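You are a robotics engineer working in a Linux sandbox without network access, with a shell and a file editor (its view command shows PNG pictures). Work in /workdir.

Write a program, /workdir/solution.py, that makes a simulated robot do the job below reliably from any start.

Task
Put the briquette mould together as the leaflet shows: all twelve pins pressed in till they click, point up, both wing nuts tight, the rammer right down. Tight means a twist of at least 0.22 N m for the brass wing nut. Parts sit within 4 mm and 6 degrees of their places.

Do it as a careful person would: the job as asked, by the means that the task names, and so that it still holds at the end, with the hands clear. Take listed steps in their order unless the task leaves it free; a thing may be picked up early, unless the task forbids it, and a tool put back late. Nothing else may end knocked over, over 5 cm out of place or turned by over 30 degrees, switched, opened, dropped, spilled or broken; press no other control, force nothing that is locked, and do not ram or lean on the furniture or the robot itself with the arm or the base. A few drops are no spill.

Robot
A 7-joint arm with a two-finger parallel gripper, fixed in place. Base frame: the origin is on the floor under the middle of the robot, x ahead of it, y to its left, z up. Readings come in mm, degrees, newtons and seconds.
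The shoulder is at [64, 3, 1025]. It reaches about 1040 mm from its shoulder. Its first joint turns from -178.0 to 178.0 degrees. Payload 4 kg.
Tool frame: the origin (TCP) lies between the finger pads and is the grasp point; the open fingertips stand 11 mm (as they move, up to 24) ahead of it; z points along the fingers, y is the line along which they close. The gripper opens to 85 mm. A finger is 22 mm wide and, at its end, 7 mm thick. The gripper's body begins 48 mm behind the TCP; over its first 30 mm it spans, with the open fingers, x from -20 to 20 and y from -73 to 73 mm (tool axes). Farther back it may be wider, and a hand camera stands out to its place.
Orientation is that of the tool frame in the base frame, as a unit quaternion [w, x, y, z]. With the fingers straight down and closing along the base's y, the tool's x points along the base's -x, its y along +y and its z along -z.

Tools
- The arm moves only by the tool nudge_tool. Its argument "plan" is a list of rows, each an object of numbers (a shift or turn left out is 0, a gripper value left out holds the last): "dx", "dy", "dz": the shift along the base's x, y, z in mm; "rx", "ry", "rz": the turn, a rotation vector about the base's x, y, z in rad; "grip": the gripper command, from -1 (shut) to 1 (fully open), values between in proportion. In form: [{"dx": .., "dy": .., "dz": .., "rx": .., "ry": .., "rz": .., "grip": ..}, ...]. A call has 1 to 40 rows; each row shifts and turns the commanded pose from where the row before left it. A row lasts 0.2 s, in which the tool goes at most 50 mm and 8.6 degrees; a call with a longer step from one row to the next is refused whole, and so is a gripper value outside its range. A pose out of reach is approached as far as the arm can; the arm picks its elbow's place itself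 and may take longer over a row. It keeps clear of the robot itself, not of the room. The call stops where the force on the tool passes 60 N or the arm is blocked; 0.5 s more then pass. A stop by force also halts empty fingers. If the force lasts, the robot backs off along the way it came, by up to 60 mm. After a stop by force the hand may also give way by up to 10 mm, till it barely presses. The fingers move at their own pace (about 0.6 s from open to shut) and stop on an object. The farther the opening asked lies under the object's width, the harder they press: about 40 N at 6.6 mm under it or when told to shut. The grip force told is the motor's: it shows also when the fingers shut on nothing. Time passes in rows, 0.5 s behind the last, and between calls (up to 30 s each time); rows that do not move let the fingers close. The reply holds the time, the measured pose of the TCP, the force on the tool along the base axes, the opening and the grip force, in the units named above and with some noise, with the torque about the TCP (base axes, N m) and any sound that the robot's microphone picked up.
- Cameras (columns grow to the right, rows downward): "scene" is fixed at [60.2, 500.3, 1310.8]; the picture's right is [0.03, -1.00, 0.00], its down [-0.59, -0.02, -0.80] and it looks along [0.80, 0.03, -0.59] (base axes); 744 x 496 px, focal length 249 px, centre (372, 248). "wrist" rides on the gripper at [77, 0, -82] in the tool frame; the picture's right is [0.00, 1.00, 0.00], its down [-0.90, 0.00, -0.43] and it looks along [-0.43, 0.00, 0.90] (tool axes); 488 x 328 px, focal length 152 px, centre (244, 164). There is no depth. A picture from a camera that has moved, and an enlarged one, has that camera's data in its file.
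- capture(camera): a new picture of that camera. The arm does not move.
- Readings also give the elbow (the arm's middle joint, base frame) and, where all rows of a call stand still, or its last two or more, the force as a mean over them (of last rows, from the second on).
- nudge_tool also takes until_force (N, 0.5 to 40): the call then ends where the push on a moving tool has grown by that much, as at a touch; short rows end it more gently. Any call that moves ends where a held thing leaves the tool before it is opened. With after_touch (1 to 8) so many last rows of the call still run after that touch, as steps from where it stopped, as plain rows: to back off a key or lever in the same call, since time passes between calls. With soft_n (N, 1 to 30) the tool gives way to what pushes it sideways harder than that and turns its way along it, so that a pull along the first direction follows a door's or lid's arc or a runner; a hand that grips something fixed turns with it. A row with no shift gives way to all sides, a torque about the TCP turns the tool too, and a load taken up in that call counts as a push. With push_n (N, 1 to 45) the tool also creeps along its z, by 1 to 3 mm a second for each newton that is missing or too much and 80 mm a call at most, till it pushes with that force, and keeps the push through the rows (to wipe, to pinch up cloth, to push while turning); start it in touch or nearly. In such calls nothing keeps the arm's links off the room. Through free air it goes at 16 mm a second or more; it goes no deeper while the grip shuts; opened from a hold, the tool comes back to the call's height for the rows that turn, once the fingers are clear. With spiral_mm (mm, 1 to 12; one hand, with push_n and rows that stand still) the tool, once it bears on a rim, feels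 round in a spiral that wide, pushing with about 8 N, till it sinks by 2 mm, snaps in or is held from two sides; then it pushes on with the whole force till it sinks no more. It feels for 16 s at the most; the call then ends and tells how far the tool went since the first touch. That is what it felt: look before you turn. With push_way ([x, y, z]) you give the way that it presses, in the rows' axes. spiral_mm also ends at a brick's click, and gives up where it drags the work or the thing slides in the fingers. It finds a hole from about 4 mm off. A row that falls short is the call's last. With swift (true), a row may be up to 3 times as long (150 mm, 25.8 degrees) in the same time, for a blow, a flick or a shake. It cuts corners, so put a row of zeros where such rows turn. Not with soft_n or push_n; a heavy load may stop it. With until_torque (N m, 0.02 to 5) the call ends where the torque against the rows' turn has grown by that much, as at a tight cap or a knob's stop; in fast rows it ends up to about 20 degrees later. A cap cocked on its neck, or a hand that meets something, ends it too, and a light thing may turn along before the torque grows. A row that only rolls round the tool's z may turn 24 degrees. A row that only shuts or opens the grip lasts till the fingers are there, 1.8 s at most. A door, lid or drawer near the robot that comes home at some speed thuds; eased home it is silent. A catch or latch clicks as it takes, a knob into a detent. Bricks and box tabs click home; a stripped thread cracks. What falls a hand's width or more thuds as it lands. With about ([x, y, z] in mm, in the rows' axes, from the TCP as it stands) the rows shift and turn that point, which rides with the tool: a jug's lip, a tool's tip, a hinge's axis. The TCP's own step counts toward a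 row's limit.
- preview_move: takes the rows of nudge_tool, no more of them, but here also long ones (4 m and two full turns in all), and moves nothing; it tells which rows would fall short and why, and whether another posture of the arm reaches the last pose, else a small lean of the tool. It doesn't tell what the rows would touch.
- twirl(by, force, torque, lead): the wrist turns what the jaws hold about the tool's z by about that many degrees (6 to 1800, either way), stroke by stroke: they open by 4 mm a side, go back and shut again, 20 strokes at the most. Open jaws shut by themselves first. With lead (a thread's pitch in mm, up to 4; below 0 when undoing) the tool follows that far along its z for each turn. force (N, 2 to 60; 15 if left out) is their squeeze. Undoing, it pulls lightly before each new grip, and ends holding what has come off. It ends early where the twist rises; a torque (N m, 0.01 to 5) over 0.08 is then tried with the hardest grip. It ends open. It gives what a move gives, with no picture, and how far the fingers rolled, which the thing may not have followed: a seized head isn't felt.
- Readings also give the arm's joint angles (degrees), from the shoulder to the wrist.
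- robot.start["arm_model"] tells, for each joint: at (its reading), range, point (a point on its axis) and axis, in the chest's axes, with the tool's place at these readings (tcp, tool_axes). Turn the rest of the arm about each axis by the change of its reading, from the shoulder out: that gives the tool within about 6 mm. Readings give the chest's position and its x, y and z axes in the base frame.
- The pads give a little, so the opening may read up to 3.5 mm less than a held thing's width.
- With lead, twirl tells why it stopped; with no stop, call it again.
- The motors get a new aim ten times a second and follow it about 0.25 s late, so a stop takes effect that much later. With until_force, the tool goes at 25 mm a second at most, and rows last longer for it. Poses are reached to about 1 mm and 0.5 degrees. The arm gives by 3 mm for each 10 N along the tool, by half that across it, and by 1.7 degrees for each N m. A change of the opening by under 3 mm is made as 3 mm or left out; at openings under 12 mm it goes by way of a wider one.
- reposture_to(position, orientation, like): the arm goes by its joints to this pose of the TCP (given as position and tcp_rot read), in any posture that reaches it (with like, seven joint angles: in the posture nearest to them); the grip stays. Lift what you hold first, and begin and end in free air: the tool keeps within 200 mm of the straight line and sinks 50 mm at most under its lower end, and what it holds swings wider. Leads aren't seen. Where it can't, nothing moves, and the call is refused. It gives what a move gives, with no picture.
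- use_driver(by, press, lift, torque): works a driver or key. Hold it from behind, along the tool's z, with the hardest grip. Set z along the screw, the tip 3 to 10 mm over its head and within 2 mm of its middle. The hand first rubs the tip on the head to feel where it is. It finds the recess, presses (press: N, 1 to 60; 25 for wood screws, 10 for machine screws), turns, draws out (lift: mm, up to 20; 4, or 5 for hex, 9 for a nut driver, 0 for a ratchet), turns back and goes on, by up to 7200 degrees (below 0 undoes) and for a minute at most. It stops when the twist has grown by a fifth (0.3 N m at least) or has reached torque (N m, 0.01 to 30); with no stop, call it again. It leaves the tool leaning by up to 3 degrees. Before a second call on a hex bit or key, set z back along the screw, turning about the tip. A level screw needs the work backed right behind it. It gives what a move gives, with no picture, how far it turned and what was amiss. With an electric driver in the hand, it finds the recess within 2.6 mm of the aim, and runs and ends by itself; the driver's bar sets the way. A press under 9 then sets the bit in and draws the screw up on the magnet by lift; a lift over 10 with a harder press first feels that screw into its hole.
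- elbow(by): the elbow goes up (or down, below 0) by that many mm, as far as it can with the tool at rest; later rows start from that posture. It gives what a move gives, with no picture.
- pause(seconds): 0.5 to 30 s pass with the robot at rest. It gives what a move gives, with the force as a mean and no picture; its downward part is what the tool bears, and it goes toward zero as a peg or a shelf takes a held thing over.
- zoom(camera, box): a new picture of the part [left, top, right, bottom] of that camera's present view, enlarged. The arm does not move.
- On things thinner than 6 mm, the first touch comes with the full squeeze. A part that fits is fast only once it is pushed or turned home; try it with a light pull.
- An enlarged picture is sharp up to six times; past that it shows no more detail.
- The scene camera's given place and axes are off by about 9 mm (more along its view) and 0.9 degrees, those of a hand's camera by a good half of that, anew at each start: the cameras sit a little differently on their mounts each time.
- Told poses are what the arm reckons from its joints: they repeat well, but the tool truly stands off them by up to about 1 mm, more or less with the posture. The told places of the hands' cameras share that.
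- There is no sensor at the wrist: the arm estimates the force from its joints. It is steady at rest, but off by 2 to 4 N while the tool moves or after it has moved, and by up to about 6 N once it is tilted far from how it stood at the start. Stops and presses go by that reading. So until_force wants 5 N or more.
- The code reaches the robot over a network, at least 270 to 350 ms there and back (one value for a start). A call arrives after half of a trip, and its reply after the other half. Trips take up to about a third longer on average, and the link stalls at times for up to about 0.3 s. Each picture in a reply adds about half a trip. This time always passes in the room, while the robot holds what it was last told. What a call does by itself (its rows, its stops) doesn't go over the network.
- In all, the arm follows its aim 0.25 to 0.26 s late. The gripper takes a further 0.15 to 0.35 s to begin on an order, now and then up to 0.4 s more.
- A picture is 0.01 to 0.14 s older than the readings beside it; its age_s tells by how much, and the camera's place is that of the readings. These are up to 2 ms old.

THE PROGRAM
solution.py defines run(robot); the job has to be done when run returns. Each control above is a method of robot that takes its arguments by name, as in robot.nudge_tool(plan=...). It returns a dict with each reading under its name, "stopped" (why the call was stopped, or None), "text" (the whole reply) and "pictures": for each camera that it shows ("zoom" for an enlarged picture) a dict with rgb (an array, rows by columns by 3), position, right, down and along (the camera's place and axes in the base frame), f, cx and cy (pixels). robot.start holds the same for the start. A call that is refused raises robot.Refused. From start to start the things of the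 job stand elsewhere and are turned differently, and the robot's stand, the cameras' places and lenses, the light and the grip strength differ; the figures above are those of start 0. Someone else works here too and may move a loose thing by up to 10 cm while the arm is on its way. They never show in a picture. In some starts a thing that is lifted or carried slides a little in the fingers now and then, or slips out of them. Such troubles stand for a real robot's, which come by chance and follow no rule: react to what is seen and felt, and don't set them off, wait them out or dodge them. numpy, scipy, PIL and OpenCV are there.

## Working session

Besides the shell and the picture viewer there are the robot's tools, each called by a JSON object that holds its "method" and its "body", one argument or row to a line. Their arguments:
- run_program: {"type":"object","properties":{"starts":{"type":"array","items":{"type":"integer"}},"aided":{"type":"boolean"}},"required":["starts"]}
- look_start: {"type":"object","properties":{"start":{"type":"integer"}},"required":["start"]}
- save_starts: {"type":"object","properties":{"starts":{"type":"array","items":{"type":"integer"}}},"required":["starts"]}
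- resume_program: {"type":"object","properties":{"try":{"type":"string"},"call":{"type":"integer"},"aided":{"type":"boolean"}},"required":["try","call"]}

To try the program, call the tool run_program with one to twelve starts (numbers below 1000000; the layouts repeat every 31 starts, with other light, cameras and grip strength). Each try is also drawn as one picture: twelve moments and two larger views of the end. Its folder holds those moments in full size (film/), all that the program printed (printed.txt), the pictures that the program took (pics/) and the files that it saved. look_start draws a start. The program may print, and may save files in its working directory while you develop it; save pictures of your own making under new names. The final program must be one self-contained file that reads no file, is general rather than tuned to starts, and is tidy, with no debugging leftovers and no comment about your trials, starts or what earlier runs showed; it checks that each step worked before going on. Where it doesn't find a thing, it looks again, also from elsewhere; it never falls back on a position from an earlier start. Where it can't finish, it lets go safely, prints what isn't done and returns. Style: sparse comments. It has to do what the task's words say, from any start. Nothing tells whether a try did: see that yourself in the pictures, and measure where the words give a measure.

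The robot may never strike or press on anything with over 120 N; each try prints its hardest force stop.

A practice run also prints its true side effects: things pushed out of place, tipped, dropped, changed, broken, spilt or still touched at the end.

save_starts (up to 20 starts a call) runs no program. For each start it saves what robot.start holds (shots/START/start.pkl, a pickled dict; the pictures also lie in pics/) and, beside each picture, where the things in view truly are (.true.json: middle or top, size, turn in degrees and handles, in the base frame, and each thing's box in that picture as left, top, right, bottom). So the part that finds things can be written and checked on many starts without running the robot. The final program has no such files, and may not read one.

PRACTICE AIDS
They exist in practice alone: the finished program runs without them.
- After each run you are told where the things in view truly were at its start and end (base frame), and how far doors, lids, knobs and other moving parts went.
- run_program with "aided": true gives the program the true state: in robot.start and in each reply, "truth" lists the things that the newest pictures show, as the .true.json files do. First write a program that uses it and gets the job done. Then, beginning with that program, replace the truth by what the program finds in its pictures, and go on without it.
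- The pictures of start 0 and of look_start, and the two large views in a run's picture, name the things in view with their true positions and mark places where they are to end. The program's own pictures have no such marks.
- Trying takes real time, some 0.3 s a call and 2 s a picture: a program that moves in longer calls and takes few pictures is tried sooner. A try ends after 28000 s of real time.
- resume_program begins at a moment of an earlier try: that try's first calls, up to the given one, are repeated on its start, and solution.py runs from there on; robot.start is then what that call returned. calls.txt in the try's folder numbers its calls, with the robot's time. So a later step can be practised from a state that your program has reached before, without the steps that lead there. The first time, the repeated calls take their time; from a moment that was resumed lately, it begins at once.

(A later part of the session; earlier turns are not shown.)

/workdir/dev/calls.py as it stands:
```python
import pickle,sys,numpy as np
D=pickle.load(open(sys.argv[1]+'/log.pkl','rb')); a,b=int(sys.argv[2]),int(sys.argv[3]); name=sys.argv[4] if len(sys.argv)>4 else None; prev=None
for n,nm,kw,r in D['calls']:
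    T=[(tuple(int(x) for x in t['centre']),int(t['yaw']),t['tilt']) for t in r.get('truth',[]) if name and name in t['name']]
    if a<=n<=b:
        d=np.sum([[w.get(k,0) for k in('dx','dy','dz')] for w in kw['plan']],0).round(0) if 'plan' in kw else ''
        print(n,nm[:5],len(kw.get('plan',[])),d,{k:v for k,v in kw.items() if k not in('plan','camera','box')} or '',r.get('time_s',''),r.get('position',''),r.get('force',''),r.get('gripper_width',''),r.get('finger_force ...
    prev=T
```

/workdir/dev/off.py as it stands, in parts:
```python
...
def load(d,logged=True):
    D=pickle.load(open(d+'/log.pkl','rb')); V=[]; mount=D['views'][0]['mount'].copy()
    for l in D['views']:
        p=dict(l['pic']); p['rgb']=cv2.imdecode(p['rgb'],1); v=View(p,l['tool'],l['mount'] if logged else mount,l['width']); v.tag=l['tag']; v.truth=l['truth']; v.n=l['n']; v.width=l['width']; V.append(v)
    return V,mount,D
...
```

```bash
cd /workdir && cut -c1-220 runs/011_start0/notes.txt | head -70; python dev/calls.py runs/011_start0 60 100 pin | cut -c1-260
```

```text
[3 12] wrist [575.  390.2 758.7] y135.1 l0.8 1.0
[11 30] cal [572.6 389.2 760.4] y-44.9 l0.0 1.0 [-0.  -2.2 -0.  -0.3 -0.4  0.1]
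[17 45] cal [572.6 389.2 760.4] y-44.9 l0.0 0.96 [-0.8 -2.5 -0.1 -0.3 -0.3  0.1]
[19 50] touch 5.88 [572.6 389.2 766.3] y-44.9 l0.0
[26 60] board [-0.2 -0.3 -0.5  0.   0.   0. ] 0.9
[26 60] survey lifter [724.2 240.6 746.3] y135.0 l0.0 0.67 [([725.0, 237.0, 767.0], -45.0, 0)]
[26 60] survey barrel [924.5 194.9 746.3] y130.0 l0.0 0.82 [([924.0, 195.0, 784.0], -51.0, 0)]
[26 60] survey rammer [515.9 704.3 746.3] y20.0 l0.0 0.63 [([517.0, 704.0, 805.0], -73.0, 0)]
[26 60] == checkpoint survey
[28 66] rack [403.7 552.5 831.3] y135.0 l0.0 0.85
[30 70] pin pin 2 [ 0.3 -1.4 -0. ] 0.05 0.95 tilt 0
[35 80] base [-0.5 -0.8  0.5] 0.9
[38 86] in 0 4.9  [0.0, -1.0, -2.5]
[39 88] push snap [ 0.8 -0.7  0.1  0.2 -0.1  0.2] [13.8 13.9 66. ] [1.0, 0.0, -7.3]
[43 96] pin pin 1 [-0.1 -1.2 -0. ] 0.02 0.95 tilt 0
[46 102] DROP pin 1 [450.6 508.5 855.6] stopped in row 3: the held thing left the tool; the commanded pose is now the measured one [([322.0, 562.0, 789.0], -45.0, 0), ([353.0, 531.0, 789.0], -45.0, 0), ([384.0, 500.0, 78
[49 106] pin pin 5 [-0.2 -0.9 -0. ] 0.11 0.98 tilt 0
[53 114] DROP pin 5 [553.7 469.7 864.6] stopped in row 10: the held thing left the tool; the commanded pose is now the measured one [([543.0, 490.0, 773.0], 47.0, 90), ([590.0, 390.0, 795.0], -45.0, 0), ([392.0, 568.0, 7
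[56 118] pin pin 4 [ 3.6  0.4 -0. ] 0.1 0.97 tilt 0
[59 123] DROP pin 4 [422.3 541.6 855.7] stopped in row 3: the held thing left the tool; the commanded pose is now the measured one [([326.0, 564.0, 789.0], -45.0, 0), ([357.0, 533.0, 789.0], -45.0, 0), ([543.0, 490.0, 77
[62 127] pin pin 0 [ 3.6  0.1 -0. ] 0.07 1.0 tilt 0
[67 135] base [ 2.8  1.1 -0.7] 1.0
[70 141] in 1 5.5  [-0.4, -1.8, 0.9]
[71 144] push snap [ 0.6  0.8 -0.1  0.2 -0.1 -0. ] [-13.4  14.6  65.5] [0.6, -2.7, 2.0]
[75 152] pin pin 8 [ 4.1  0.1 -0. ] 0.02 0.95 tilt 0
[80 161] base [0.5 0.7 0.1] 0.94
[83 167] in 2 4.7  [-1.0, -2.5, 1.0]
[84 169] push snap [ 1.   0.6 -0.3 -0.  -0.1  0. ] [-13.3 -13.3  64.8] [0.2, -1.8, 1.7]
[88 176] pin pin 3 [ 3.5  0.  -0. ] 0.12 0.95 tilt 0
[93 186] base [ 0.1  0.1 -0.1] 0.96
[96 194] in 3 14.3  [0.3, -1.9, 2.2]
[99 198] in 3 14.4  [-1.1, -3.3, 0.7]
[102 203] in 3 14.5  [0.8, -5.5, 2.7]
[105 207] in 3 14.5  [0.8, -3.7, 1.8]
[108 212] in 3 14.7  [-1.3, -4.6, 0.0]
[111 216] in 3 14.7  [-1.2, -3.7, 4.6]
[114 221] in 3 14.6  [1.1, -0.8, 0.8]
[117 225] in 3 14.5  [-1.0, -2.5, 2.7]
[120 230] in 3 14.6  [0.6, -2.2, 1.7]
[123 234] in 3 14.7  [-1.5, -3.8, 0.4]
[126 238] in 3 14.8  [-1.3, -4.8, 5.1]
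[129 243] in 3 14.6  [-0.5, -2.8, 0.9]
[132 248] in 3 14.5  [-1.3, -2.7, 0.2]
[133 250] Traceback (most recent call last):
  File "solution.py", line 1407, in guarded
    try: body(Spy(robot))
         ~~~~^^^^^^^^^^^^
  File "solution.py", line 1422, in body
    j.press_pins(); checkpoint(j,'pins')
    ~~~~~~~~~~~~^^
  File "solution.py", line 1272, in press_pins
    self.attempt(lambda: self.take_pin(self.next_pin(), k) and self.set_pin(k))
    ~~~~~~~~~~~~^^^^^^^^^^^^^^^^^^^^^^^^^^^^^^^^^^^^^^^^^^^^^^^^^^^^^^^^^^^^^^^
  File "solution.py", line 1171, in attempt
    if step():
       ~~~~^^
  File "solution.py", line 1272, in <lambda>
    self.attempt(lambda: self.take_pin(self.next_pin(), k) and self.set_pin(k))
                                                               ~~~~~~~~~~~~^^^
  File "solution.py", line 1246, in set_pin
    raise Trouble("a pin did not find its hole")
<run_path>.Trouble: a pin did not find its hole

60 nudge 3 [ 0.  0. 40.]  124.2 [422.2, 541.8, 896.1] [-2.8, -0.6, 0.7] 29.9 0.0   
61 nudge 8 [63.  4. -8.]  126.7 [485.6, 545.3, 887.5] [-1.1, -2.5, -0.3] 26.7 0.0   
62 zoom 0          
63 nudge 4 [  4.   0. -60.]  128.8 [489.4, 545.6, 827.5] [-1.2, -2.0, -0.8] 26.7 0.0   
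64 nudge 2 [0. 0. 0.]  130.5 [489.4, 545.7, 828.0] [-1.1, -2.0, -0.4] 11.6 40.2   
65 nudge 3 [ 0.  0. 28.]  132.0 [489.3, 545.4, 856.1] [0.6, -0.7, -0.9] 11.6 39.9   [((489, 541, 818), -45, 0)]
66 nudge 12 [ 82. -99.  18.]  135.2 [571.1, 445.7, 873.9] [-0.6, -1.0, -1.1] 11.6 40.2   [((545, 489, 773), 47, 90), ((571, 441, 835), -45, 0)]
67 zoom 0          
68 nudge 4 [  3. -37.   0.]  137.3 [574.3, 408.9, 873.5] [-1.8, 1.3, -1.6] 11.6 40.2   [((574, 404, 835), -45, 0)]
69 nudge 1 [ 1. -0. -2.]  138.3 [575.3, 409.1, 871.5] [-0.9, -0.4, -0.4] 11.6 39.7   [((575, 404, 833), -45, 0)]
70 nudge 10 [  0.   0. -48.] {'until_force': 8} 141.2 [575.6, 409.5, 837.5] [-0.4, -1.8, 0.9] 11.6 39.8  in row 9: the force on the tool changed by as m [((575, 405, 799), -45, 0)]
71 nudge 7 [ -2.  -2. -24.] {'until_force': 16} 143.7 [575.8, 409.2, 831.8] [0.6, -2.7, 2.0] 11.6 39.7 snap in row 7: the force on the tool changed by as m [((576, 405, 794), -45, 1)]
72 nudge 2 [0. 0. 0.]  145.5 [574.8, 408.2, 831.6] [-1.3, -2.0, 1.5] 16.5 0.0   [((575, 405, 794), -45, 1)]
73 nudge 3 [ 0.  0. 58.]  147.0 [574.5, 408.3, 890.0] [0.0, -0.5, -0.6] 16.5 0.0   
74 nudge 19 [-226.  124.   -2.]  151.7 [348.7, 533.2, 887.4] [0.1, -0.5, 1.3] 27.5 0.0   
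75 zoom 0          
76 nudge 4 [  4.   0. -60.]  153.8 [352.5, 532.7, 826.8] [-1.9, -2.1, -0.3] 27.5 0.0   
77 nudge 2 [0. 0. 0.]  155.7 [352.4, 532.8, 827.0] [-1.8, -2.1, 0.0] 11.6 39.4   [((357, 533, 790), -45, 0)]
78 nudge 3 [ 0.  0. 28.]  157.1 [352.6, 533.3, 855.5] [1.1, -1.6, -0.7] 11.6 39.7   [((357, 533, 818), -45, 0)]
79 nudge 16 [ 164. -143.   17.]  161.2 [517.1, 389.8, 871.9] [0.0, -3.5, -0.7] 11.6 39.5   [((521, 390, 834), -45, 0), ((591, 390, 795), -45, 0)]
80 zoom 0          [((521, 390, 835), -45, 0)]
81 nudge 4 [39.  1.  0.]  163.3 [555.8, 390.5, 872.3] [-1.3, -3.1, 0.0] 11.6 39.6   [((560, 390, 835), -45, 0)]
82 nudge 1 [ 0. -0. -2.]  164.3 [555.6, 390.4, 870.3] [-0.1, -1.1, 0.9] 11.6 40.1   [((560, 390, 832), -45, 0)]
83 nudge 10 [  0.   0. -48.] {'until_force': 8} 167.2 [556.3, 390.0, 835.7] [-1.0, -2.5, 1.0] 11.6 40.2  in row 10: the force on the tool changed by as  [((560, 390, 798), -45, 0)]
84 nudge 7 [ -2.  -2. -24.] {'until_force': 16} 169.1 [556.6, 390.1, 831.1] [0.2, -1.8, 1.7] 11.6 40.0 snap in row 6: the force on the tool changed by as m [((561, 390, 793), -45, 0)]
85 nudge 2 [0. 0. 0.]  170.6 [555.5, 390.3, 831.0] [-1.1, -0.8, 0.7] 16.5 0.0   [((560, 390, 794), -45, 0)]
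86 nudge 3 [ 0.  0. 58.]  172.0 [555.2, 390.2, 889.4] [-1.4, -3.6, 0.2] 16.5 0.0   
87 nudge 18 [-101.  179.   -1.]  176.5 [454.5, 569.4, 887.4] [-0.4, -3.0, -0.3] 27.5 0.0   
88 zoom 0          
89 nudge 4 [  3.   0. -60.]  178.7 [458.3, 569.1, 827.4] [-0.7, -1.4, 2.2] 27.5 0.1   
90 nudge 2 [0. 0. 0.]  180.4 [458.1, 569.3, 827.4] [-0.7, -1.4, 2.3] 11.6 40.0   [((458, 572, 790), -45, 0)]
91 nudge 3 [ 0.  0. 28.]  181.8 [458.7, 568.9, 855.1] [-1.7, -2.2, -0.8] 11.6 39.4   [((458, 572, 817), -45, 0)]
92 nudge 19 [ 117. -234.   18.]  186.4 [575.6, 334.5, 873.0] [-2.4, -2.0, -1.3] 11.6 40.3   [((449, 507, 790), -31, 10), ((576, 344, 836), -46, 19)]
93 zoom 0          
94 nudge 4 [ 0. 38.  0.]  189.4 [575.5, 373.0, 873.2] [0.5, -3.7, 1.2] 11.6 39.8   [((576, 382, 836), -46, 19), ((576, 407, 794), -45, 3)]
95 nudge 1 [-0. -1. -2.]  191.2 [575.1, 372.2, 869.9] [-0.6, -3.3, 0.8] 11.6 39.7   [((575, 382, 833), -46, 19), ((576, 406, 794), -46, 2)]
96 nudge 10 [  0.   0. -48.] {'until_force': 8} 193.6 [575.8, 371.4, 845.7] [0.3, -1.9, 2.2] 11.6 39.6  in row 8: the force on the tool changed by as m [((576, 381, 809), -46, 19)]
97 nudge 3 [ 0.  0. 16.]  195.1 [575.0, 371.7, 861.5] [0.4, -2.2, -0.9] 11.6 40.1   [((575, 381, 824), -46, 19)]
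98 nudge 1 [ 2. -1. -2.]  196.3 [577.6, 370.7, 859.3] [-1.0, -2.2, 1.0] 11.6 40.4   [((578, 380, 822), -46, 19)]
99 nudge 8 [  0.   0. -36.] {'until_force': 8} 198.3 [577.8, 370.9, 845.8] [-1.1, -3.3, 0.7] 11.6 39.5  in row 6: the force on the tool changed by as m [((578, 380, 809), -45, 19)]
100 nudge 3 [ 0.  0. 16.]  199.8 [577.8, 370.8, 862.1] [-1.1, -2.4, -0.6] 11.6 40.0   [((578, 380, 825), -45, 19)]
```

```bash
cd /workdir && python dev/calls.py runs/011_start0 30 60 pin | cut -c1-230; for s in 0 5 7 13; do echo $s; grep -c grip runs/010_start$s/notes.txt; grep -n 'STOP' runs/010_start$s/notes.txt | cut -c1-150; done; python - <<'E'
import pickle
D=pickle.load(open('/workdir/runs/011_start0/log.pkl','rb'))
for n,nm,kw,r in D['calls']:
    if n in (46,53): print(r['text'])
E
```

```text
30 zoom 0          
31 nudge 4 [  0.  -1. -60.]  71.9 [419.3, 468.5, 828.1] [-0.8, -0.8, 2.0] 28.1 0.1   
32 nudge 2 [0. 0. 0.]  73.7 [419.4, 468.5, 828.4] [-0.9, -0.8, 2.1] 11.6 39.5   
33 nudge 3 [ 0.  0. 28.]  75.1 [419.9, 468.5, 856.1] [-0.1, -2.0, -0.5] 11.6 39.3   [((415, 469, 817), -45, 0)]
34 nudge 20 [211. -80.  19.]  80.1 [630.4, 388.5, 874.7] [0.6, -2.2, -1.6] 11.6 40.4   [((626, 388, 836), -45, 0)]
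35 zoom 0          [((626, 389, 836), -45, 0)]
36 nudge 4 [-39.  -1.  -0.]  82.3 [591.0, 387.4, 874.7] [-1.8, -1.3, -0.9] 11.6 39.9   [((587, 388, 836), -45, 0)]
37 nudge 1 [ 0.  1. -2.]  83.3 [591.3, 389.2, 872.4] [-0.4, -0.5, 0.6] 11.6 40.0   [((587, 389, 834), -45, 0)]
38 nudge 10 [  0.   0. -48.] {'until_force': 8} 86.2 [592.0, 388.8, 837.3] [0.0, -1.0, -2.5] 11.6 39.7  in row 10: the force on the tool changed by as  [((588, 389, 798), -44, 0)]
39 nudge 7 [ -2.  -2. -24.] {'until_force': 16} 88.0 [591.7, 388.7, 832.3] [1.0, 0.0, -7.3] 11.6 40.2 snap in row 5: the force on the tool changed by as m [((587, 389, 794), -44, 1)]
40 nudge 2 [0. 0. 0.]  90.0 [591.7, 388.8, 833.7] [0.4, -1.0, -1.6] 16.5 0.1   [((587, 389, 795), -44, 1)]
41 nudge 3 [ 0.  0. 58.]  91.5 [591.2, 389.2, 894.5] [-2.5, -0.7, -0.9] 16.5 0.1   
42 nudge 19 [-141.  121.   -7.]  96.2 [450.9, 509.4, 887.2] [-1.1, -1.9, 1.0] 27.5 0.2   
43 zoom 0          
44 nudge 4 [ -0.  -1. -60.]  98.3 [450.9, 508.2, 827.0] [-0.7, -0.5, 1.3] 27.5 0.0   
45 nudge 2 [0. 0. 0.]  99.9 [450.8, 508.2, 827.2] [-0.8, -0.6, 1.5] 11.6 39.5   [((450, 504, 790), -45, 0)]
46 nudge 3 [ 0.  0. 28.]  101.6 [450.6, 508.5, 855.6] [-0.2, -2.5, 1.4] 0.0 30.4  in row 3: the held thing left the tool; the com [((450, 504, 789), -45, 0)]
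47 nudge 3 [ 0.  0. 40.]  103.1 [450.5, 508.3, 895.3] [-1.2, -0.4, 0.9] 29.9 0.1   
48 nudge 8 [-67.  -3.  -8.]  105.5 [384.0, 505.5, 887.8] [-2.8, -0.8, 1.9] 26.7 0.0   
49 zoom 0          
50 nudge 4 [ -0.  -1. -60.]  107.7 [383.7, 504.5, 827.8] [-1.4, -1.4, -0.3] 26.7 0.0   
51 nudge 2 [0. 0. 0.]  109.3 [383.7, 504.5, 828.3] [-1.3, -1.4, 0.0] 11.6 39.7   [((384, 500, 790), -45, 0)]
52 nudge 3 [ 0.  0. 28.]  110.7 [383.9, 504.5, 855.7] [-0.7, -1.2, 0.5] 11.6 39.4   [((384, 500, 817), -45, 0)]
53 nudge 15 [188. -59.  18.]  113.8 [553.7, 469.7, 864.6] [-2.6, -1.6, -0.8] 0.0 31.8  in row 10: the held thing left the tool; the co [((326, 564, 789), -45, 0), ((357, 533, 789), -45, 0), ((543, 490, 773), 47, 90)]
54 nudge 3 [ 0.  0. 40.]  115.2 [553.3, 469.6, 904.5] [-1.2, -1.1, -1.0] 29.9 0.0   
55 nudge 8 [-134.   71.  -17.]  117.6 [418.6, 541.4, 888.0] [-0.8, -0.8, 1.5] 26.7 0.0   
56 zoom 0          
57 nudge 4 [  4.   0. -60.]  119.7 [423.4, 541.0, 827.7] [-1.1, -1.7, -0.1] 26.7 0.1   
58 nudge 2 [0. 0. 0.]  121.3 [423.3, 541.1, 828.1] [-1.0, -1.7, 0.2] 11.6 40.0   
59 nudge 3 [ 0.  0. 28.]  122.8 [422.3, 541.6, 855.7] [-0.4, -2.4, 0.5] 0.0 31.8  in row 3: the held thing left the tool; the com [((423, 537, 789), -48, 0)]
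60 nudge 3 [ 0.  0. 40.]  124.2 [422.2, 541.8, 896.1] [-2.8, -0.6, 0.7] 29.9 0.0   
0
11
5
5
32:[72 151] STOP stopped in row 6: the held thing left the tool; the commanded pose is now the measured one 0.0
7
12
13
12
time_s: 101.6
position: [450.6, 508.5, 855.6]
tcp_rot: [0.003, 0.705, 0.709, 0.0]
force: [-0.2, -2.5, 1.4]
moment: [0.42, 0.09, -0.16]
gripper_width: 0.0
finger_force: 30.4
joint angles: [48.0, 55.5, -11.3, 53.8, 10.0, 71.5, 32.6]
elbow: [296.0, 254.0, 1264.0]
joints allow a turn about the tool's z of: [230.0, -160.0]
chest position: [-0.0, 0.0, 1024.9]
chest axes: [[1.0, 0.0, 0.0], [0.0, 1.0, 0.0], [0.0, 0.0, 1.0]]
stopped in row 3: the held thing left the tool; the commanded pose is now the measured one
time_s: 113.8
position: [553.7, 469.7, 864.6]
tcp_rot: [0.0, 0.705, 0.709, 0.0]
force: [-2.6, -1.6, -0.8]
moment: [0.27, -0.34, -0.15]
gripper_width: 0.0
finger_force: 31.8
joint angles: [40.3, 62.5, -11.7, 36.8, 10.5, 81.4, 42.9]
elbow: [348.0, 237.0, 1219.9]
joints allow a turn about the tool's z of: [230.0, -140.0]
chest position: [-0.0, 0.0, 1024.9]
chest axes: [[1.0, -0.0001, 0.0], [0.0001, 1.0, 0.0], [0.0, 0.0, 1.0]]
stopped in row 10: the held thing left the tool; the commanded pose is now the measured one
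```

View /workdir/runs/011_start0/film.png

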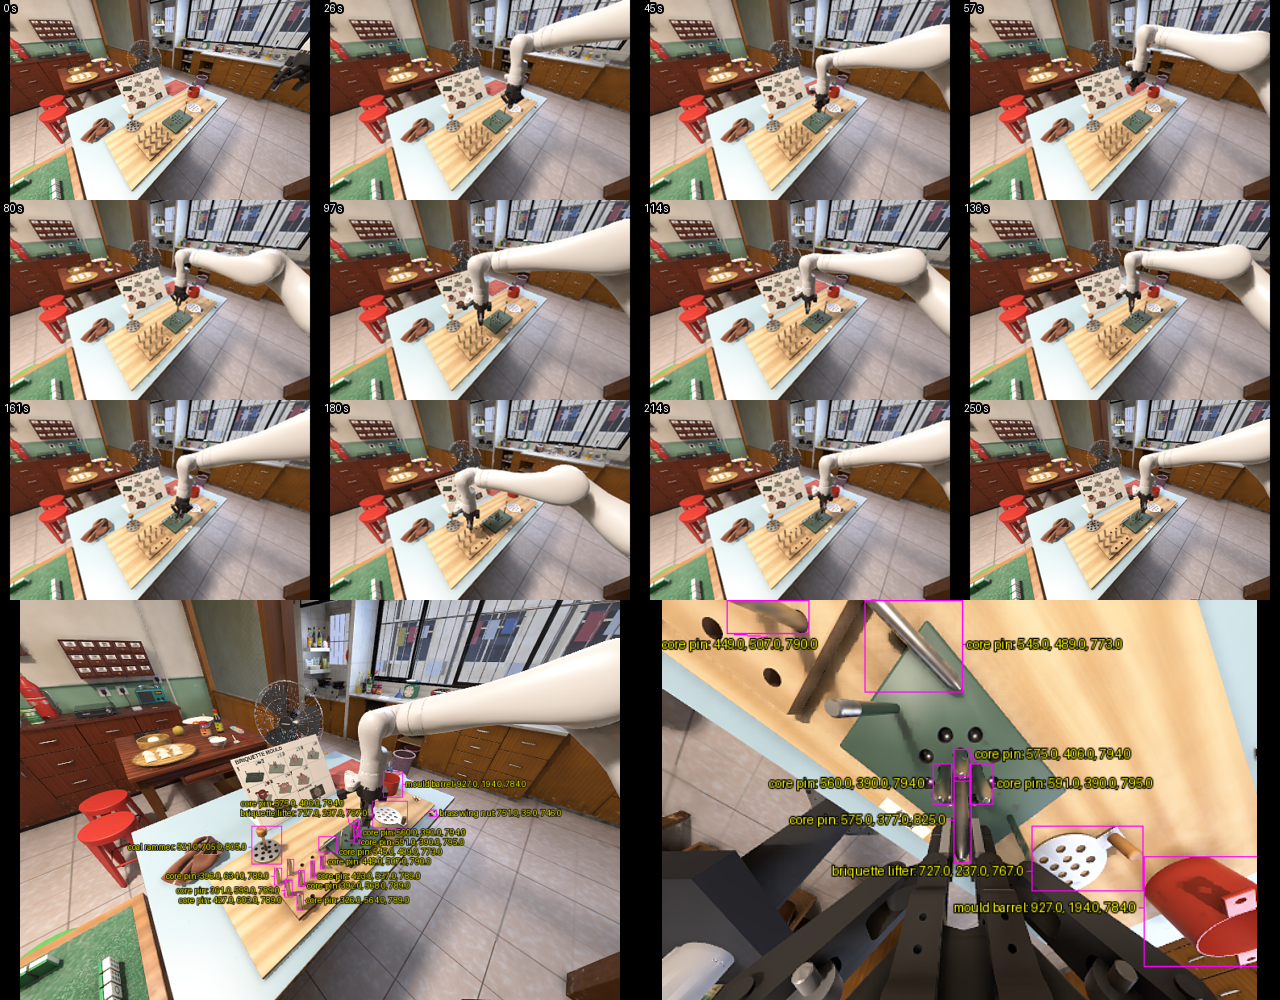

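{"method": "run_program", "body": {
  "starts": [13,7],
  "aided": true
}}

```text
start 13: the program ran to its end; ended at 595 s after 314 calls; force stops 0; side effects: none; picture: runs/012_start13/film.png
truly, at the start (base frame, mm): briquette lifter middle [583.0, 237.0, 767.0], turned -45.0 degrees; mould barrel middle [778.0, 248.0, 784.0], turned -45.0 degrees; coal rammer middle [391.0, 704.0, 805.0], turned -101.0 degrees; core pin middle [180.0, 562.0, 789.0], turned -45.0 degrees; core pin middle [211.0, 531.0, 789.0], turned -45.0 degrees; core pin middle [242.0, 500.0, 789.0], turned -45.0 degrees; core pin middle [273.0, 469.0, 789.0], turned -45.0 degrees; core pin middle [215.0, 598.0, 789.0], turned -45.0 degrees; core pin middle [247.0, 566.0, 789.0], turned -45.0 degrees; core pin middle [278.0, 535.0, 789.0], turned -45.0 degrees; core pin middle [309.0, 504.0, 789.0], turned -45.0 degrees; core pin middle [251.0, 633.0, 789.0], turned -45.0 degrees; core pin middle [282.0, 602.0, 789.0], turned -45.0 degrees; core pin middle [313.0, 571.0, 789.0], turned -45.0 degrees; core pin middle [344.0, 540.0, 789.0], turned -45.0 degrees; brass wing nut middle [610.0, 74.0, 755.0], turned -131.0 degrees
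truly, at the end (base frame, mm): briquette lifter middle [432.0, 390.0, 787.0], turned 135.0 degrees; mould barrel middle [637.0, 224.0, 784.0], turned -15.0 degrees; coal rammer middle [391.0, 704.0, 805.0], turned -101.0 degrees; core pin middle [398.0, 403.0, 794.0], turned -43.0 degrees; core pin middle [465.0, 403.0, 793.0], turned -46.0 degrees; core pin middle [416.0, 389.0, 793.0], turned -45.0 degrees; core pin middle [446.0, 389.0, 793.0], turned -44.0 degrees; core pin middle [398.0, 375.0, 794.0], turned -48.0 degrees; core pin middle [465.0, 375.0, 794.0], turned -43.0 degrees; core pin middle [445.0, 423.0, 793.0], turned -44.0 degrees; core pin middle [431.0, 404.0, 794.0], turned -46.0 degrees; core pin middle [417.0, 356.0, 794.0], turned -42.0 degrees; core pin middle [445.0, 355.0, 793.0], turned -46.0 degrees; core pin middle [417.0, 423.0, 794.0], turned -47.0 degrees; core pin middle [431.0, 374.0, 793.0], turned -45.0 degrees; brass wing nut middle [608.0, 71.0, 755.0], turned -131.0 degrees
Traceback (most recent call last):
  File "solution.py", line 1407, in guarded
    try: body(Spy(robot))
         ~~~~^^^^^^^^^^^^
  File "solution.py", line 1424, in body
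    j.attempt(j.fit_barrel); checkpoint(j,'barrel')
    ~~~~~~~~~^^^^^^^^^^^^^^
  File "solution.py", line 1175, in attempt
    raise Trouble("it did not work after several tries")
<run_path>.Trouble: it did not work after several tries

start 7: the program ran to its end; ended at 436 s after 226 calls; force stops 0; side effects: none; picture: runs/012_start7/film.png
truly, at the start (base frame, mm): briquette lifter middle [689.0, 202.0, 767.0], turned -45.0 degrees; mould barrel middle [946.0, 167.0, 784.0], turned 155.0 degrees; coal rammer middle [507.0, 651.0, 805.0], turned 73.0 degrees; core pin middle [286.0, 527.0, 789.0], turned -45.0 degrees; core pin middle [317.0, 496.0, 789.0], turned -45.0 degrees; core pin middle [348.0, 465.0, 789.0], turned -45.0 degrees; core pin middle [380.0, 434.0, 789.0], turned -45.0 degrees; core pin middle [322.0, 562.0, 789.0], turned -45.0 degrees; core pin middle [353.0, 531.0, 789.0], turned -45.0 degrees; core pin middle [384.0, 500.0, 789.0], turned -45.0 degrees; core pin middle [415.0, 469.0, 789.0], turned -45.0 degrees; core pin middle [357.0, 598.0, 789.0], turned -45.0 degrees; core pin middle [388.0, 567.0, 789.0], turned -45.0 degrees; core pin middle [419.0, 535.0, 789.0], turned -45.0 degrees; core pin middle [450.0, 504.0, 789.0], turned -45.0 degrees; brass wing nut middle [787.0, 53.0, 755.0], turned 131.0 degrees
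truly, at the end (base frame, mm): briquette lifter middle [537.0, 353.0, 787.0], turned -45.0 degrees; mould barrel middle [946.0, 167.0, 784.0], turned 155.0 degrees; coal rammer middle [507.0, 651.0, 805.0], turned 73.0 degrees; core pin middle [551.0, 320.0, 793.0], turned -46.0 degrees; core pin middle [551.0, 387.0, 794.0], turned -42.0 degrees; core pin middle [522.0, 354.0, 793.0], turned -45.0 degrees; core pin middle [552.0, 354.0, 794.0], turned -44.0 degrees; core pin middle [524.0, 320.0, 794.0], turned -43.0 degrees; core pin middle [523.0, 387.0, 793.0], turned -46.0 degrees; core pin middle [537.0, 339.0, 794.0], turned -45.0 degrees; core pin middle [537.0, 369.0, 794.0], turned -45.0 degrees; core pin middle [504.0, 340.0, 794.0], turned -48.0 degrees; core pin middle [504.0, 368.0, 794.0], turned -41.0 degrees; core pin middle [571.0, 340.0, 793.0], turned -43.0 degrees; core pin middle [571.0, 368.0, 794.0], turned -46.0 degrees; brass wing nut middle [789.0, 51.0, 755.0], turned 130.0 degrees
ody(Spy(robot))
         ~~~~^^^^^^^^^^^^
  File "solution.py", line 1424, in body
    j.attempt(j.fit_barrel); checkpoint(j,'barrel')
    ~~~~~~~~~^^^^^^^^^^^^^^
  File "solution.py", line 1171, in attempt
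    if step():
       ~~~~^^
  File "solution.py", line 1325, in fit_barrel
    return self.fetch_barrel(T)
           ~~~~~~~~~~~~~~~~~^^^
  File "solution.py", line 1344, in fetch_barrel
    spot = self.free_spot("barrel", 62, self.on_base(190, -30))
  File "solution.py", line 968, in free_spot
    raise Trouble("no free place on the board")
<run_path>.Trouble: no free place on the board
```

```bash
cd /workdir && for s in 13 7; do f=runs/012_start$s/notes.txt; grep -E '\] in |push' $f | awk '{printf "%s ", ($3=="in"? $5 : $4)}'; echo; sed -n '/checkpoint pins/,$p' $f | cut -c1-200 | grep -v '^  ' | head -42; done
```

```text
4.7 snap 5.7 snap 4.7 snap 4.7 snap 5.3 snap 4.3 snap 5.3 snap 5.6 snap 5.4 snap 4.3 snap 6.0 snap 5.8 snap 
[184 368] == checkpoint pins
[186 370] base [ 0.  -0.1  0. ] 1.0
[192 379] locate lifter 0.84 [583.  237.2 747.1] y135.1 l0.7 0.89 [([583.0, 237.0, 767.0], -45.0, 0)]
[192 379] grasp [ 0.  74.3 42.6] 180.0 0.7
[194 384] check lifter [-0.4 -0.4 -0.  -0.   0.   0.1] 0.61
[196 389] take lifter [ 0.4  0.7  0.4  0.1  0.  -0.1] tilt 0.7 width 15 16.0 [0.0, 0.0, -1.1] [([583.0, 237.0, 767.0], -45.0, 0)]
[198 391] held lifter [ 0.3  0.9 -0.9 -0.6 -0.4 -0.3] 0.62 [582.3 236.8 760.1] y134.9 l1.1 [([583.0, 237.0, 780.0], -45.0, 1)]
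[200 400] held lifter [-0.1  0.4 -0.5 -0.2 -0.1 -0. ] 0.78 [430.1 391.2 855.5] y-45.2 l0.2 [([431.0, 391.0, 876.0], 135.0, 0)]
[201 400] base [-1.   0.4 -0.1] 1.0
[203 406] lifter 0.43 [0.4, -1.3, -2.8] [([430.0, 390.0, 797.0], 135.0, 0)]
[209 419] seat [ 1.6  0.   0.9 -0.1  0.   0.1] 0.69 [([432.0, 390.0, 787.0], 135.0, 0)]
[209 419] == checkpoint lifter
[211 422] base [ 1.  -0.4  0.1] 0.91
[217 432] locate barrel 0.9 [777.6 248.3 746.1] y135.1 l0.1 0.93 [([778.0, 248.0, 784.0], -45.0, 0)]
[217 432] grasp [-24.9  47.3  76.5] -150.0 5.05 to [190.9 -30.2 -20.9] y-150.0 l0.0
[219 437] check barrel [ 0.1 -0.1  0.   0.   0.  -0. ] 0.62
[221 442] take barrel [-0.3  0.4  0.3  0.1  0.3 -0. ] tilt 5.05 width 3 3.5 [1.7, 0.7, -2.1] [([777.0, 248.0, 784.0], -44.0, 0)]
[223 443] held barrel [-2.4 -0.9 -0.8 -0.8  0.1  2.2] 0.71 [775.3 247.1 759. ] y137.3 l0.7 [([776.0, 247.0, 797.0], -43.0, 1)]
[226 451] set barrel 0.24 3.5 [([547.0, 234.0, 784.0], -16.0, 0)]
[230 458] base [0.1 0.1 0. ] 0.91
[236 467] locate barrel 0.9 [546.4 233.5 746.2] y164.2 l0.2 0.89 [([547.0, 233.0, 784.0], -16.0, 0)]
[236 467] grasp [ 40.9 -34.3  76.5] -130.0 0.21 to [190.9 -30.4 -20.9] y-150.0 l0.0
[238 470] check barrel [ 0.1 -0.2  0.   0.   0.  -0.1] 0.74
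[240 475] take barrel [ 0.8 -0.4 -0.   0.1  0.2 -0.1] tilt 0.21 width 3 3.8 [0.4, 0.8, -1.4] [([546.0, 233.0, 784.0], -16.0, 0)]
[242 477] held barrel [-0.5 -0.3 -0.3 -0.1 -0.1 -0.1] 0.78 [545.2 233.  759.4] y163.9 l0.3 [([546.0, 233.0, 798.0], -16.0, 1)]
[245 483] set barrel 0.52 3.8 [([546.0, 233.0, 784.0], -15.0, 0)]
[249 489] base [-0.3 -0.3 -0. ] 0.91
[255 498] locate barrel 0.91 [545.3 233.4 746. ] y164.9 l0.3 0.89 [([546.0, 233.0, 784.0], -15.0, 0)]
[255 498] grasp [ 40.9 -34.3  76.5] -130.0 0.28 to [191.  -29.9 -20.9] y-150.0 l0.0
[257 502] check barrel [ 0.1 -0.3  0.   0.   0.  -0.2] 0.75
[259 507] take barrel [ 0.3  0.4  0.1 -0.3  0.1  0. ] tilt 0.28 width 3 3.5 [0.9, 0.2, -1.0] [([546.0, 234.0, 784.0], -15.0, 0)]
[261 508] held barrel [-0.5  0.1 -0.1  0.  -0.2  0.2] 0.77 [544.5 233.7 758.9] y164.9 l0.4 [([545.0, 234.0, 797.0], -15.0, 1)]
[264 514] set barrel 0.47 3.5 [([545.0, 233.0, 784.0], -15.0, 0)]
[268 520] base [0.2 0.3 0. ] 0.91
[274 529] locate barrel 0.91 [544.5 232.5 746.2] y165.0 l0.4 0.87 [([545.0, 233.0, 784.0], -15.0, 0)]
[274 529] grasp [ 40.9 -34.3  76.5] -130.0 0.4 to [191.  -30.3 -20.9] y-150.0 l0.0
[276 532] check barrel [ 0.3 -0.1  0.   0.   0.  -0.3] 0.75
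[278 537] take barrel [-0.1 -0.2 -0.1  0.1  0.1 -0. ] tilt 0.4 width 3 3.8 [1.1, 1.3, -0.7] [([545.0, 233.0, 784.0], -16.0, 0)]
[280 538] held barrel [-1.   0.2 -0.8  0.4  0.2 -0.4] 0.77 [543.4 232.2 760.1] y164.2 l0.6 [([544.0, 233.0, 798.0], -16.0, 1)]
[283 544] set barrel 0.72 3.8 [([545.0, 234.0, 785.0], -15.0, 0)]
[287 550] base [ 0.1 -0.1 -0. ] 0.91
[293 560] locate barrel 0.9 [545.1 233.6 746.3] y165.4 l0.3 0.85 [([545.0, 234.0, 784.0], -15.0, 0)]
5.4 snap 9.7 snap 8.4 snap 13.3 16.0 14.7 8.7 snap 4.8 snap 5.0 snap 8.1 snap 8.1 snap 4.8 snap 2.0 snap 5.8 snap 5.6 snap 
[193 378] == checkpoint pins
[195 380] base [-0.3  0.1  0. ] 1.0
[201 390] locate lifter 0.82 [689.5 202.  746.7] y135.1 l0.4 0.93 [([689.0, 202.0, 767.0], -45.0, 0)]
[201 390] grasp [ 0.  74.3 38.6] -165.0 0.35
[203 394] check lifter [-0.4 -0.2 -0.  -0.   0.   0.1] 0.76
[205 399] take lifter [ 0.9  0.3 -0.7  0.3  0.2  0.1] tilt 0.35 width 15 16.0 [-1.0, 0.9, 1.1] [([689.0, 202.0, 767.0], -45.0, 0)]
[207 401] held lifter [ 0.2  0.7 -0.3 -0.5 -0.4 -0.3] 0.66 [689.5 201.8 760.6] y134.9 l0.4 [([689.0, 201.0, 781.0], -45.0, 0)]
[209 405] held lifter [-0.  -0.2 -0.1  0.1 -0.1  0.2] 0.72 [535.7 353.2 856.2] y135.3 l0.2 [([536.0, 353.0, 877.0], -45.0, 0)]
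[210 405] base [-0.2 -0.5  0.1] 0.86
[212 411] lifter -0.94 [-0.1, 0.0, 0.3] [([538.0, 354.0, 796.0], -45.0, 0)]
[218 422] seat [ 0.3  0.1  0.6  0.3 -0.1  0.1] 0.68 [([537.0, 353.0, 787.0], -45.0, 0)]
[218 422] == checkpoint lifter
[220 424] base [ 0.4  0.7 -0.1] 0.91
[226 435] locate barrel 0.76 [946.3 166.6 746.8] y154.8 l1.0 0.85 [([946.0, 167.0, 784.0], 155.0, 0)]
[226 435] Traceback (most recent call last):
<run_path>.Trouble: no free place on the board
```

```bash
cd /workdir && f=runs/012_start7/notes.txt; sed -n '1,/checkpoint pins/p' $f | cut -c1-130 | head -48; python dev/calls.py runs/012_start7 43 54 pin | cut -c1-200;  python dev/calls.py runs/012_start7 68 90 pin | cut -c1-200
```

```text
[3 12] wrist [531.4 355.1 759.9] y134.6 l1.2 1.0
[11 29] cal [537.4 354.  761.5] y-45.0 l0.0 1.0 [ 5.3  2.6  0.  -0.3 -0.3 -0.3]
[17 44] cal [537.3 354.  761.4] y-45.0 l0.0 0.93 [ 4.3  3.2 -0.1 -0.2 -0.1 -0.3]
[19 49] touch 4.99 [537.3 354.  766.4] y-45.0 l0.0
[26 60] board [ 0.  -0.1 -0.7  0.1  0.   0.1] 0.9
[26 60] survey lifter [689.  205.4 746.4] y135.0 l0.0 0.62 [([689.0, 202.0, 767.0], -45.0, 0)]
[26 60] survey barrel [944.9 167.4 746.4] y155.0 l0.0 0.84 [([946.0, 167.0, 784.0], 155.0, 0)]
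[26 60] survey rammer [507.  651.4 746.4] y70.0 l0.0 0.67 [([507.0, 651.0, 805.0], 73.0, 0)]
[26 60] == checkpoint survey
[28 65] rack [368.7 516.7 831.4] y135.0 l0.0 0.91
[30 69] pin pin 2 [-0.2 -0.9 -0. ] 0.05 0.94 tilt 0
[35 79] base [-0.9 -1.1  0.6] 0.79
[38 85] in 0 5.4  [-0.5, 3.4, -0.7]
[39 87] push snap [ 2.7  0.3 -0.4  0.5 -0.5  0.2] [14.6 15.  65.3] [1.3, 3.4, 1.7]
[43 95] pin pin 1 [-0.3 -0.7 -0. ] 0.01 0.97 tilt 0
[48 104] base [ 0.1  0.2 -0.6] 0.84
[51 109] in 1 9.7  [-1.3, 0.7, 1.2]
[52 111] push snap [ 0.   1.1  0.   0.2 -0.1  0.2] [-13.   13.3  65.5] [-1.3, 1.7, 1.3]
[56 119] pin pin 5 [-0.5 -1.  -0. ] 0.04 0.98 tilt 0
[61 128] base [0.9 0.7 0. ] 0.96
[64 134] in 2 8.4  [-0.4, 1.9, -1.5]
[65 136] push snap [-1.2  0.9  0.1  0.5 -0.3 -0.1] [-14.3 -14.5  65.5] [0.4, 0.6, 2.8]
[69 144] pin pin 4 [-0.3 -0.6 -0. ] 0.06 0.98 tilt 0
[74 153] base [ 0.1  0.1 -0. ] 0.96
[77 159] in 3 13.3  [-0.2, 0.1, 1.8]
[80 163] in 3 16.0  [-0.5, 1.2, 1.9]
[83 168] in 3 14.7  [0.2, 1.8, 0.5]
[86 172] in 3 8.7  [-0.3, 0.9, -1.7]
[87 174] push snap [-0.9  0.1  0.2  0.2 -0.1  0. ] [ 12.2 -12.5  65.7] [-1.6, 2.1, 2.4]
[91 182] pin pin 0 [-0.  -0.9 -0. ] 0.04 0.91 tilt 0
[96 191] base [-0.6 -0.5  0.1] 0.87
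[99 197] in 5 4.8  [-1.0, 0.1, 2.4]
[100 199] push snap [-1.   0.4  0.2  0.4 -0.3 -0.1] [15.1 36.1 65.6] [0.6, 1.2, 2.5]
[104 205] pin pin 8 [-0.6 -0.9 -0. ] 0.07 0.99 tilt 0
[109 215] base [-0.3 -0.3 -0. ] 0.87
[112 221] in 6 5.0  [-0.6, 3.5, -0.3]
[113 223] push snap [-1.1  0.9 -0.1  0.4 -0.1  0.1] [-15.3  37.2  65.4] [-0.3, 2.1, 2.2]
[117 230] pin pin 3 [-0.6 -1.  -0. ] 0.03 0.94 tilt 0
[122 240] base [0.3 1.  0. ] 0.96
[125 246] in 4 8.1  [-0.1, 0.4, -1.9]
[126 248] push snap [-0.6  0.2  0.1  0.1 -0.3  0.1] [36.6 14.7 65.1] [0.5, 0.7, 2.6]
[130 257] pin pin 7 [-0.4 -0.7 -0. ] 0.08 0.85 tilt 0
[135 266] base [ 0.7 -0.8 -0.2] 0.91
[138 272] in 7 8.1  [-0.2, 0.9, -1.1]
[139 274] push snap [-0.8  1.2 -0.1 -0.1  0.   0.3] [-39.   15.7  65.2] [0.5, 0.4, 0.9]
[143 280] pin pin 11 [-0.5 -0.7 -0. ] 0.02 0.96 tilt 0
[148 291] base [-0.3  0.5  0.1] 0.99
[151 297] in 11 4.8  [0.3, 2.2, 0.7]
43 zoom 0          
44 nudge 4 [ -3.  -1. -60.]  97.0 [414.9, 472.7, 828.0] [-1.3, 0.7, 2.6] 27.5 0.1   
45 nudge 2 [0. 0. 0.]  98.8 [414.9, 472.7, 828.4] [-1.1, 0.8, 2.8] 11.5 39.5   
46 nudge 3 [ 0.  0. 28.]  100.3 [414.7, 472.7, 855.9] [1.0, 3.1, -0.9] 11.5 39.9   [((415, 469, 817), -45, 0)]
47 nudge 12 [121. -64.  18.]  103.5 [534.9, 409.7, 874.5] [-0.1, -0.2, -0.2] 11.5 40.2   [((535, 406, 836), -45, 0)]
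48 zoom 0          
49 nudge 4 [  1. -38.   0.]  105.7 [535.4, 371.8, 874.6] [-0.1, 2.0, -0.5] 11.5 39.8   [((535, 368, 836), -45, 0)]
50 nudge 1 [ 1. -0. -2.]  106.7 [537.1, 371.7, 871.5] [-1.1, 1.7, 0.1] 11.5 39.7   [((537, 368, 833), -45, 0)]
51 nudge 10 [  0.   0. -48.] {'until_force': 8} 109.3 [537.4, 372.0, 842.1] [-1.3, 0.7, 1.2] 11.5 40.0  in row 9: the force on the tool changed by as m [((537, 369, 803), -45, 1)]
52 nudge 7 [ -2.  -2. -24.] {'until_force': 16} 111.4 [536.8, 371.8, 831.9] [-1.3, 1.7, 1.3] 11.5 39.2 snap in row 7: the force on the tool changed by as m [((537, 369, 793), -45, 1)]
53 nudge 2 [0. 0. 0.]  113.1 [535.7, 371.2, 831.9] [-1.5, 0.9, 0.7] 16.5 0.2   [((537, 369, 794), -45, 1)]
54 nudge 3 [ 0.  0. 58.]  114.5 [536.4, 370.8, 890.4] [-0.1, 0.5, 0.3] 16.5 0.1   
68 nudge 19 [-134.  144.   -2.]  143.6 [382.8, 497.1, 888.2] [0.2, 1.6, -0.3] 27.5 0.1   
69 zoom 0          
70 nudge 4 [ -0.  -1. -60.]  145.7 [382.7, 496.4, 828.2] [-0.5, 2.5, 1.8] 27.5 0.0   
71 nudge 2 [0. 0. 0.]  147.3 [382.8, 496.5, 828.6] [-0.2, 2.5, 2.1] 11.5 39.4   [((383, 500, 790), -45, 1)]
72 nudge 3 [ 0.  0. 28.]  148.8 [382.0, 497.3, 856.3] [0.1, 1.4, -0.7] 11.5 40.1   [((382, 501, 817), -45, 0)]
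73 nudge 18 [ 154. -200.   19.]  153.2 [536.4, 296.3, 874.3] [-1.1, 1.8, 0.9] 11.5 39.4   [((537, 300, 835), -45, 0)]
74 zoom 0          
75 nudge 4 [ 0. 38.  0.]  155.3 [535.8, 334.6, 874.9] [-0.3, 0.6, -1.0] 11.5 39.9   [((536, 338, 836), -45, 0)]
76 nudge 1 [ 2.  0. -2.]  156.4 [537.6, 334.9, 872.4] [-0.5, 1.0, -0.2] 11.5 39.9   [((538, 338, 833), -45, 0)]
77 nudge 10 [  0.   0. -48.] {'until_force': 8} 158.8 [537.7, 335.2, 845.9] [-0.2, 0.1, 1.8] 11.5 40.0  in row 8: the force on the tool changed by as m [((522, 354, 794), -45, 0), ((538, 339, 807), -4
78 nudge 3 [ 0.  0. 16.]  160.2 [538.0, 335.2, 862.8] [-0.4, 0.6, 1.1] 11.5 40.0   [((538, 339, 824), -45, 0)]
79 nudge 1 [ 1. -2. -2.]  161.2 [538.6, 332.9, 859.5] [-0.4, 1.5, 0.3] 11.5 40.0   [((539, 336, 821), -45, 0)]
80 nudge 8 [  0.   0. -35.] {'until_force': 8} 163.2 [539.0, 333.2, 848.6] [-0.5, 1.2, 1.9] 11.5 40.2  in row 6: the force on the tool changed by as m [((539, 336, 809), -45, 1)]
81 nudge 3 [ 0.  0. 16.]  164.6 [538.9, 333.3, 865.1] [0.0, 2.0, -0.1] 11.5 39.5   [((539, 336, 826), -45, 1)]
82 nudge 1 [ 1.  2. -2.]  165.6 [539.4, 335.4, 862.0] [0.7, 1.3, 0.5] 11.5 40.2   [((539, 339, 823), -45, 1)]
83 nudge 8 [  0.   0. -38.] {'until_force': 8} 167.6 [539.1, 335.7, 847.3] [0.2, 1.8, 0.5] 11.5 39.7  in row 6: the force on the tool changed by as m [((539, 339, 808), -45, 1)]
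84 nudge 3 [ 0.  0. 16.]  169.0 [540.2, 335.6, 863.0] [0.1, 0.8, -0.2] 11.5 39.7   [((540, 339, 824), -45, 1)]
85 nudge 1 [-2.  1. -2.]  170.0 [537.7, 336.8, 861.1] [0.3, 0.0, -0.8] 11.5 40.0   [((538, 340, 822), -45, 1)]
86 nudge 8 [  0.   0. -37.] {'until_force': 8} 172.2 [537.3, 336.6, 841.3] [-0.3, 0.9, -1.7] 11.5 39.8  in row 7: the force on the tool changed by as m [((537, 340, 802), -45, 1)]
87 nudge 7 [ -2.  -2. -24.] {'until_force': 16} 174.4 [537.4, 336.5, 832.1] [-1.6, 2.1, 2.4] 11.5 39.9 snap in row 7: the force on the tool changed by as m [((537, 340, 794), -45, 2)]
88 nudge 2 [0. 0. 0.]  176.1 [536.5, 335.9, 832.3] [-1.0, 1.9, 1.2] 16.5 0.0   [((537, 339, 794), -45, 1)]
89 nudge 3 [ 0.  0. 58.]  177.5 [536.8, 336.3, 891.1] [-0.9, 1.4, 1.0] 16.5 0.1   
90 nudge 16 [-84. 170.  -2.]  181.5 [452.7, 506.2, 888.1] [-0.8, -0.1, 2.0] 27.5 0.0   
```

```bash
cd /workdir && cat > /tmp/t2.py <<'E'
import pickle,numpy as np
np.set_printoptions(precision=2,suppress=True,linewidth=200)
for run in ('012_start7','012_start13'):
    D=pickle.load(open(f'/workdir/runs/{run}/log.pkl','rb')); aim=None; seq=[]; E=[]
    prev=None
    for n,nm,kw,r in D['calls']:
        if nm!='nudge_tool': continue
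        d=np.sum([[w.get(k,0) for k in('dx','dy','dz')] for w in kw['plan']],0); p=np.array(r['position'])
        if prev is not None and not r['stopped'] and not prev[1]: E.append((np.linalg.norm(d),len(kw['plan']),*(p-prev[0]-d)))
        else: E.append((np.nan,)*5)
        prev=(p,r['stopped'])
    E=np.array(E)
    for lo,hi in ((-1,0.01),(0.01,5),(5,45),(45,100),(100,999)):
        m=(E[:,0]>lo)&(E[:,0]<=hi); print(run,lo,hi,m.sum(),E[m,2:].mean(0),E[m,2:].std(0))
    a,b=E[1:,2:],E[:-1,2:]; m=~np.isnan(a+b).any(1); print('lag corr',[np.corrcoef(a[m,i],b[m,i])[0,1].round(2) for i in range(3)])
E
python /tmp/t2.py
```

```text
012_start7 -1 0.01 16 [0.08 0.06 0.31] [0.16 0.17 0.2 ]
012_start7 0.01 5 16 [ 0.06 -0.05 -0.23] [0.52 0.42 0.67]
012_start7 5 45 28 [-0.14  0.06  0.15] [0.47 0.38 0.42]
012_start7 45 100 37 [-0.05 -0.01 -0.05] [0.4  0.35 0.47]
012_start7 100 999 33 [ 0.06 -0.08 -0.3 ] [0.51 0.4  0.45]
lag corr [np.float64(-0.49), np.float64(-0.3), np.float64(-0.5)]
012_start13 -1 0.01 21 [0.08 0.04 0.24] [0.29 0.17 0.29]
012_start13 0.01 5 18 [0.15 0.03 0.01] [0.29 0.42 0.43]
012_start13 5 45 47 [-0.04  0.11  0.08] [0.38 0.4  0.46]
012_start13 45 100 47 [-0.1   0.01  0.03] [0.4  0.38 0.44]
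012_start13 100 999 50 [-0.03 -0.04 -0.26] [0.51 0.41 0.47]
lag corr [np.float64(-0.31), np.float64(-0.36), np.float64(-0.5)]
```

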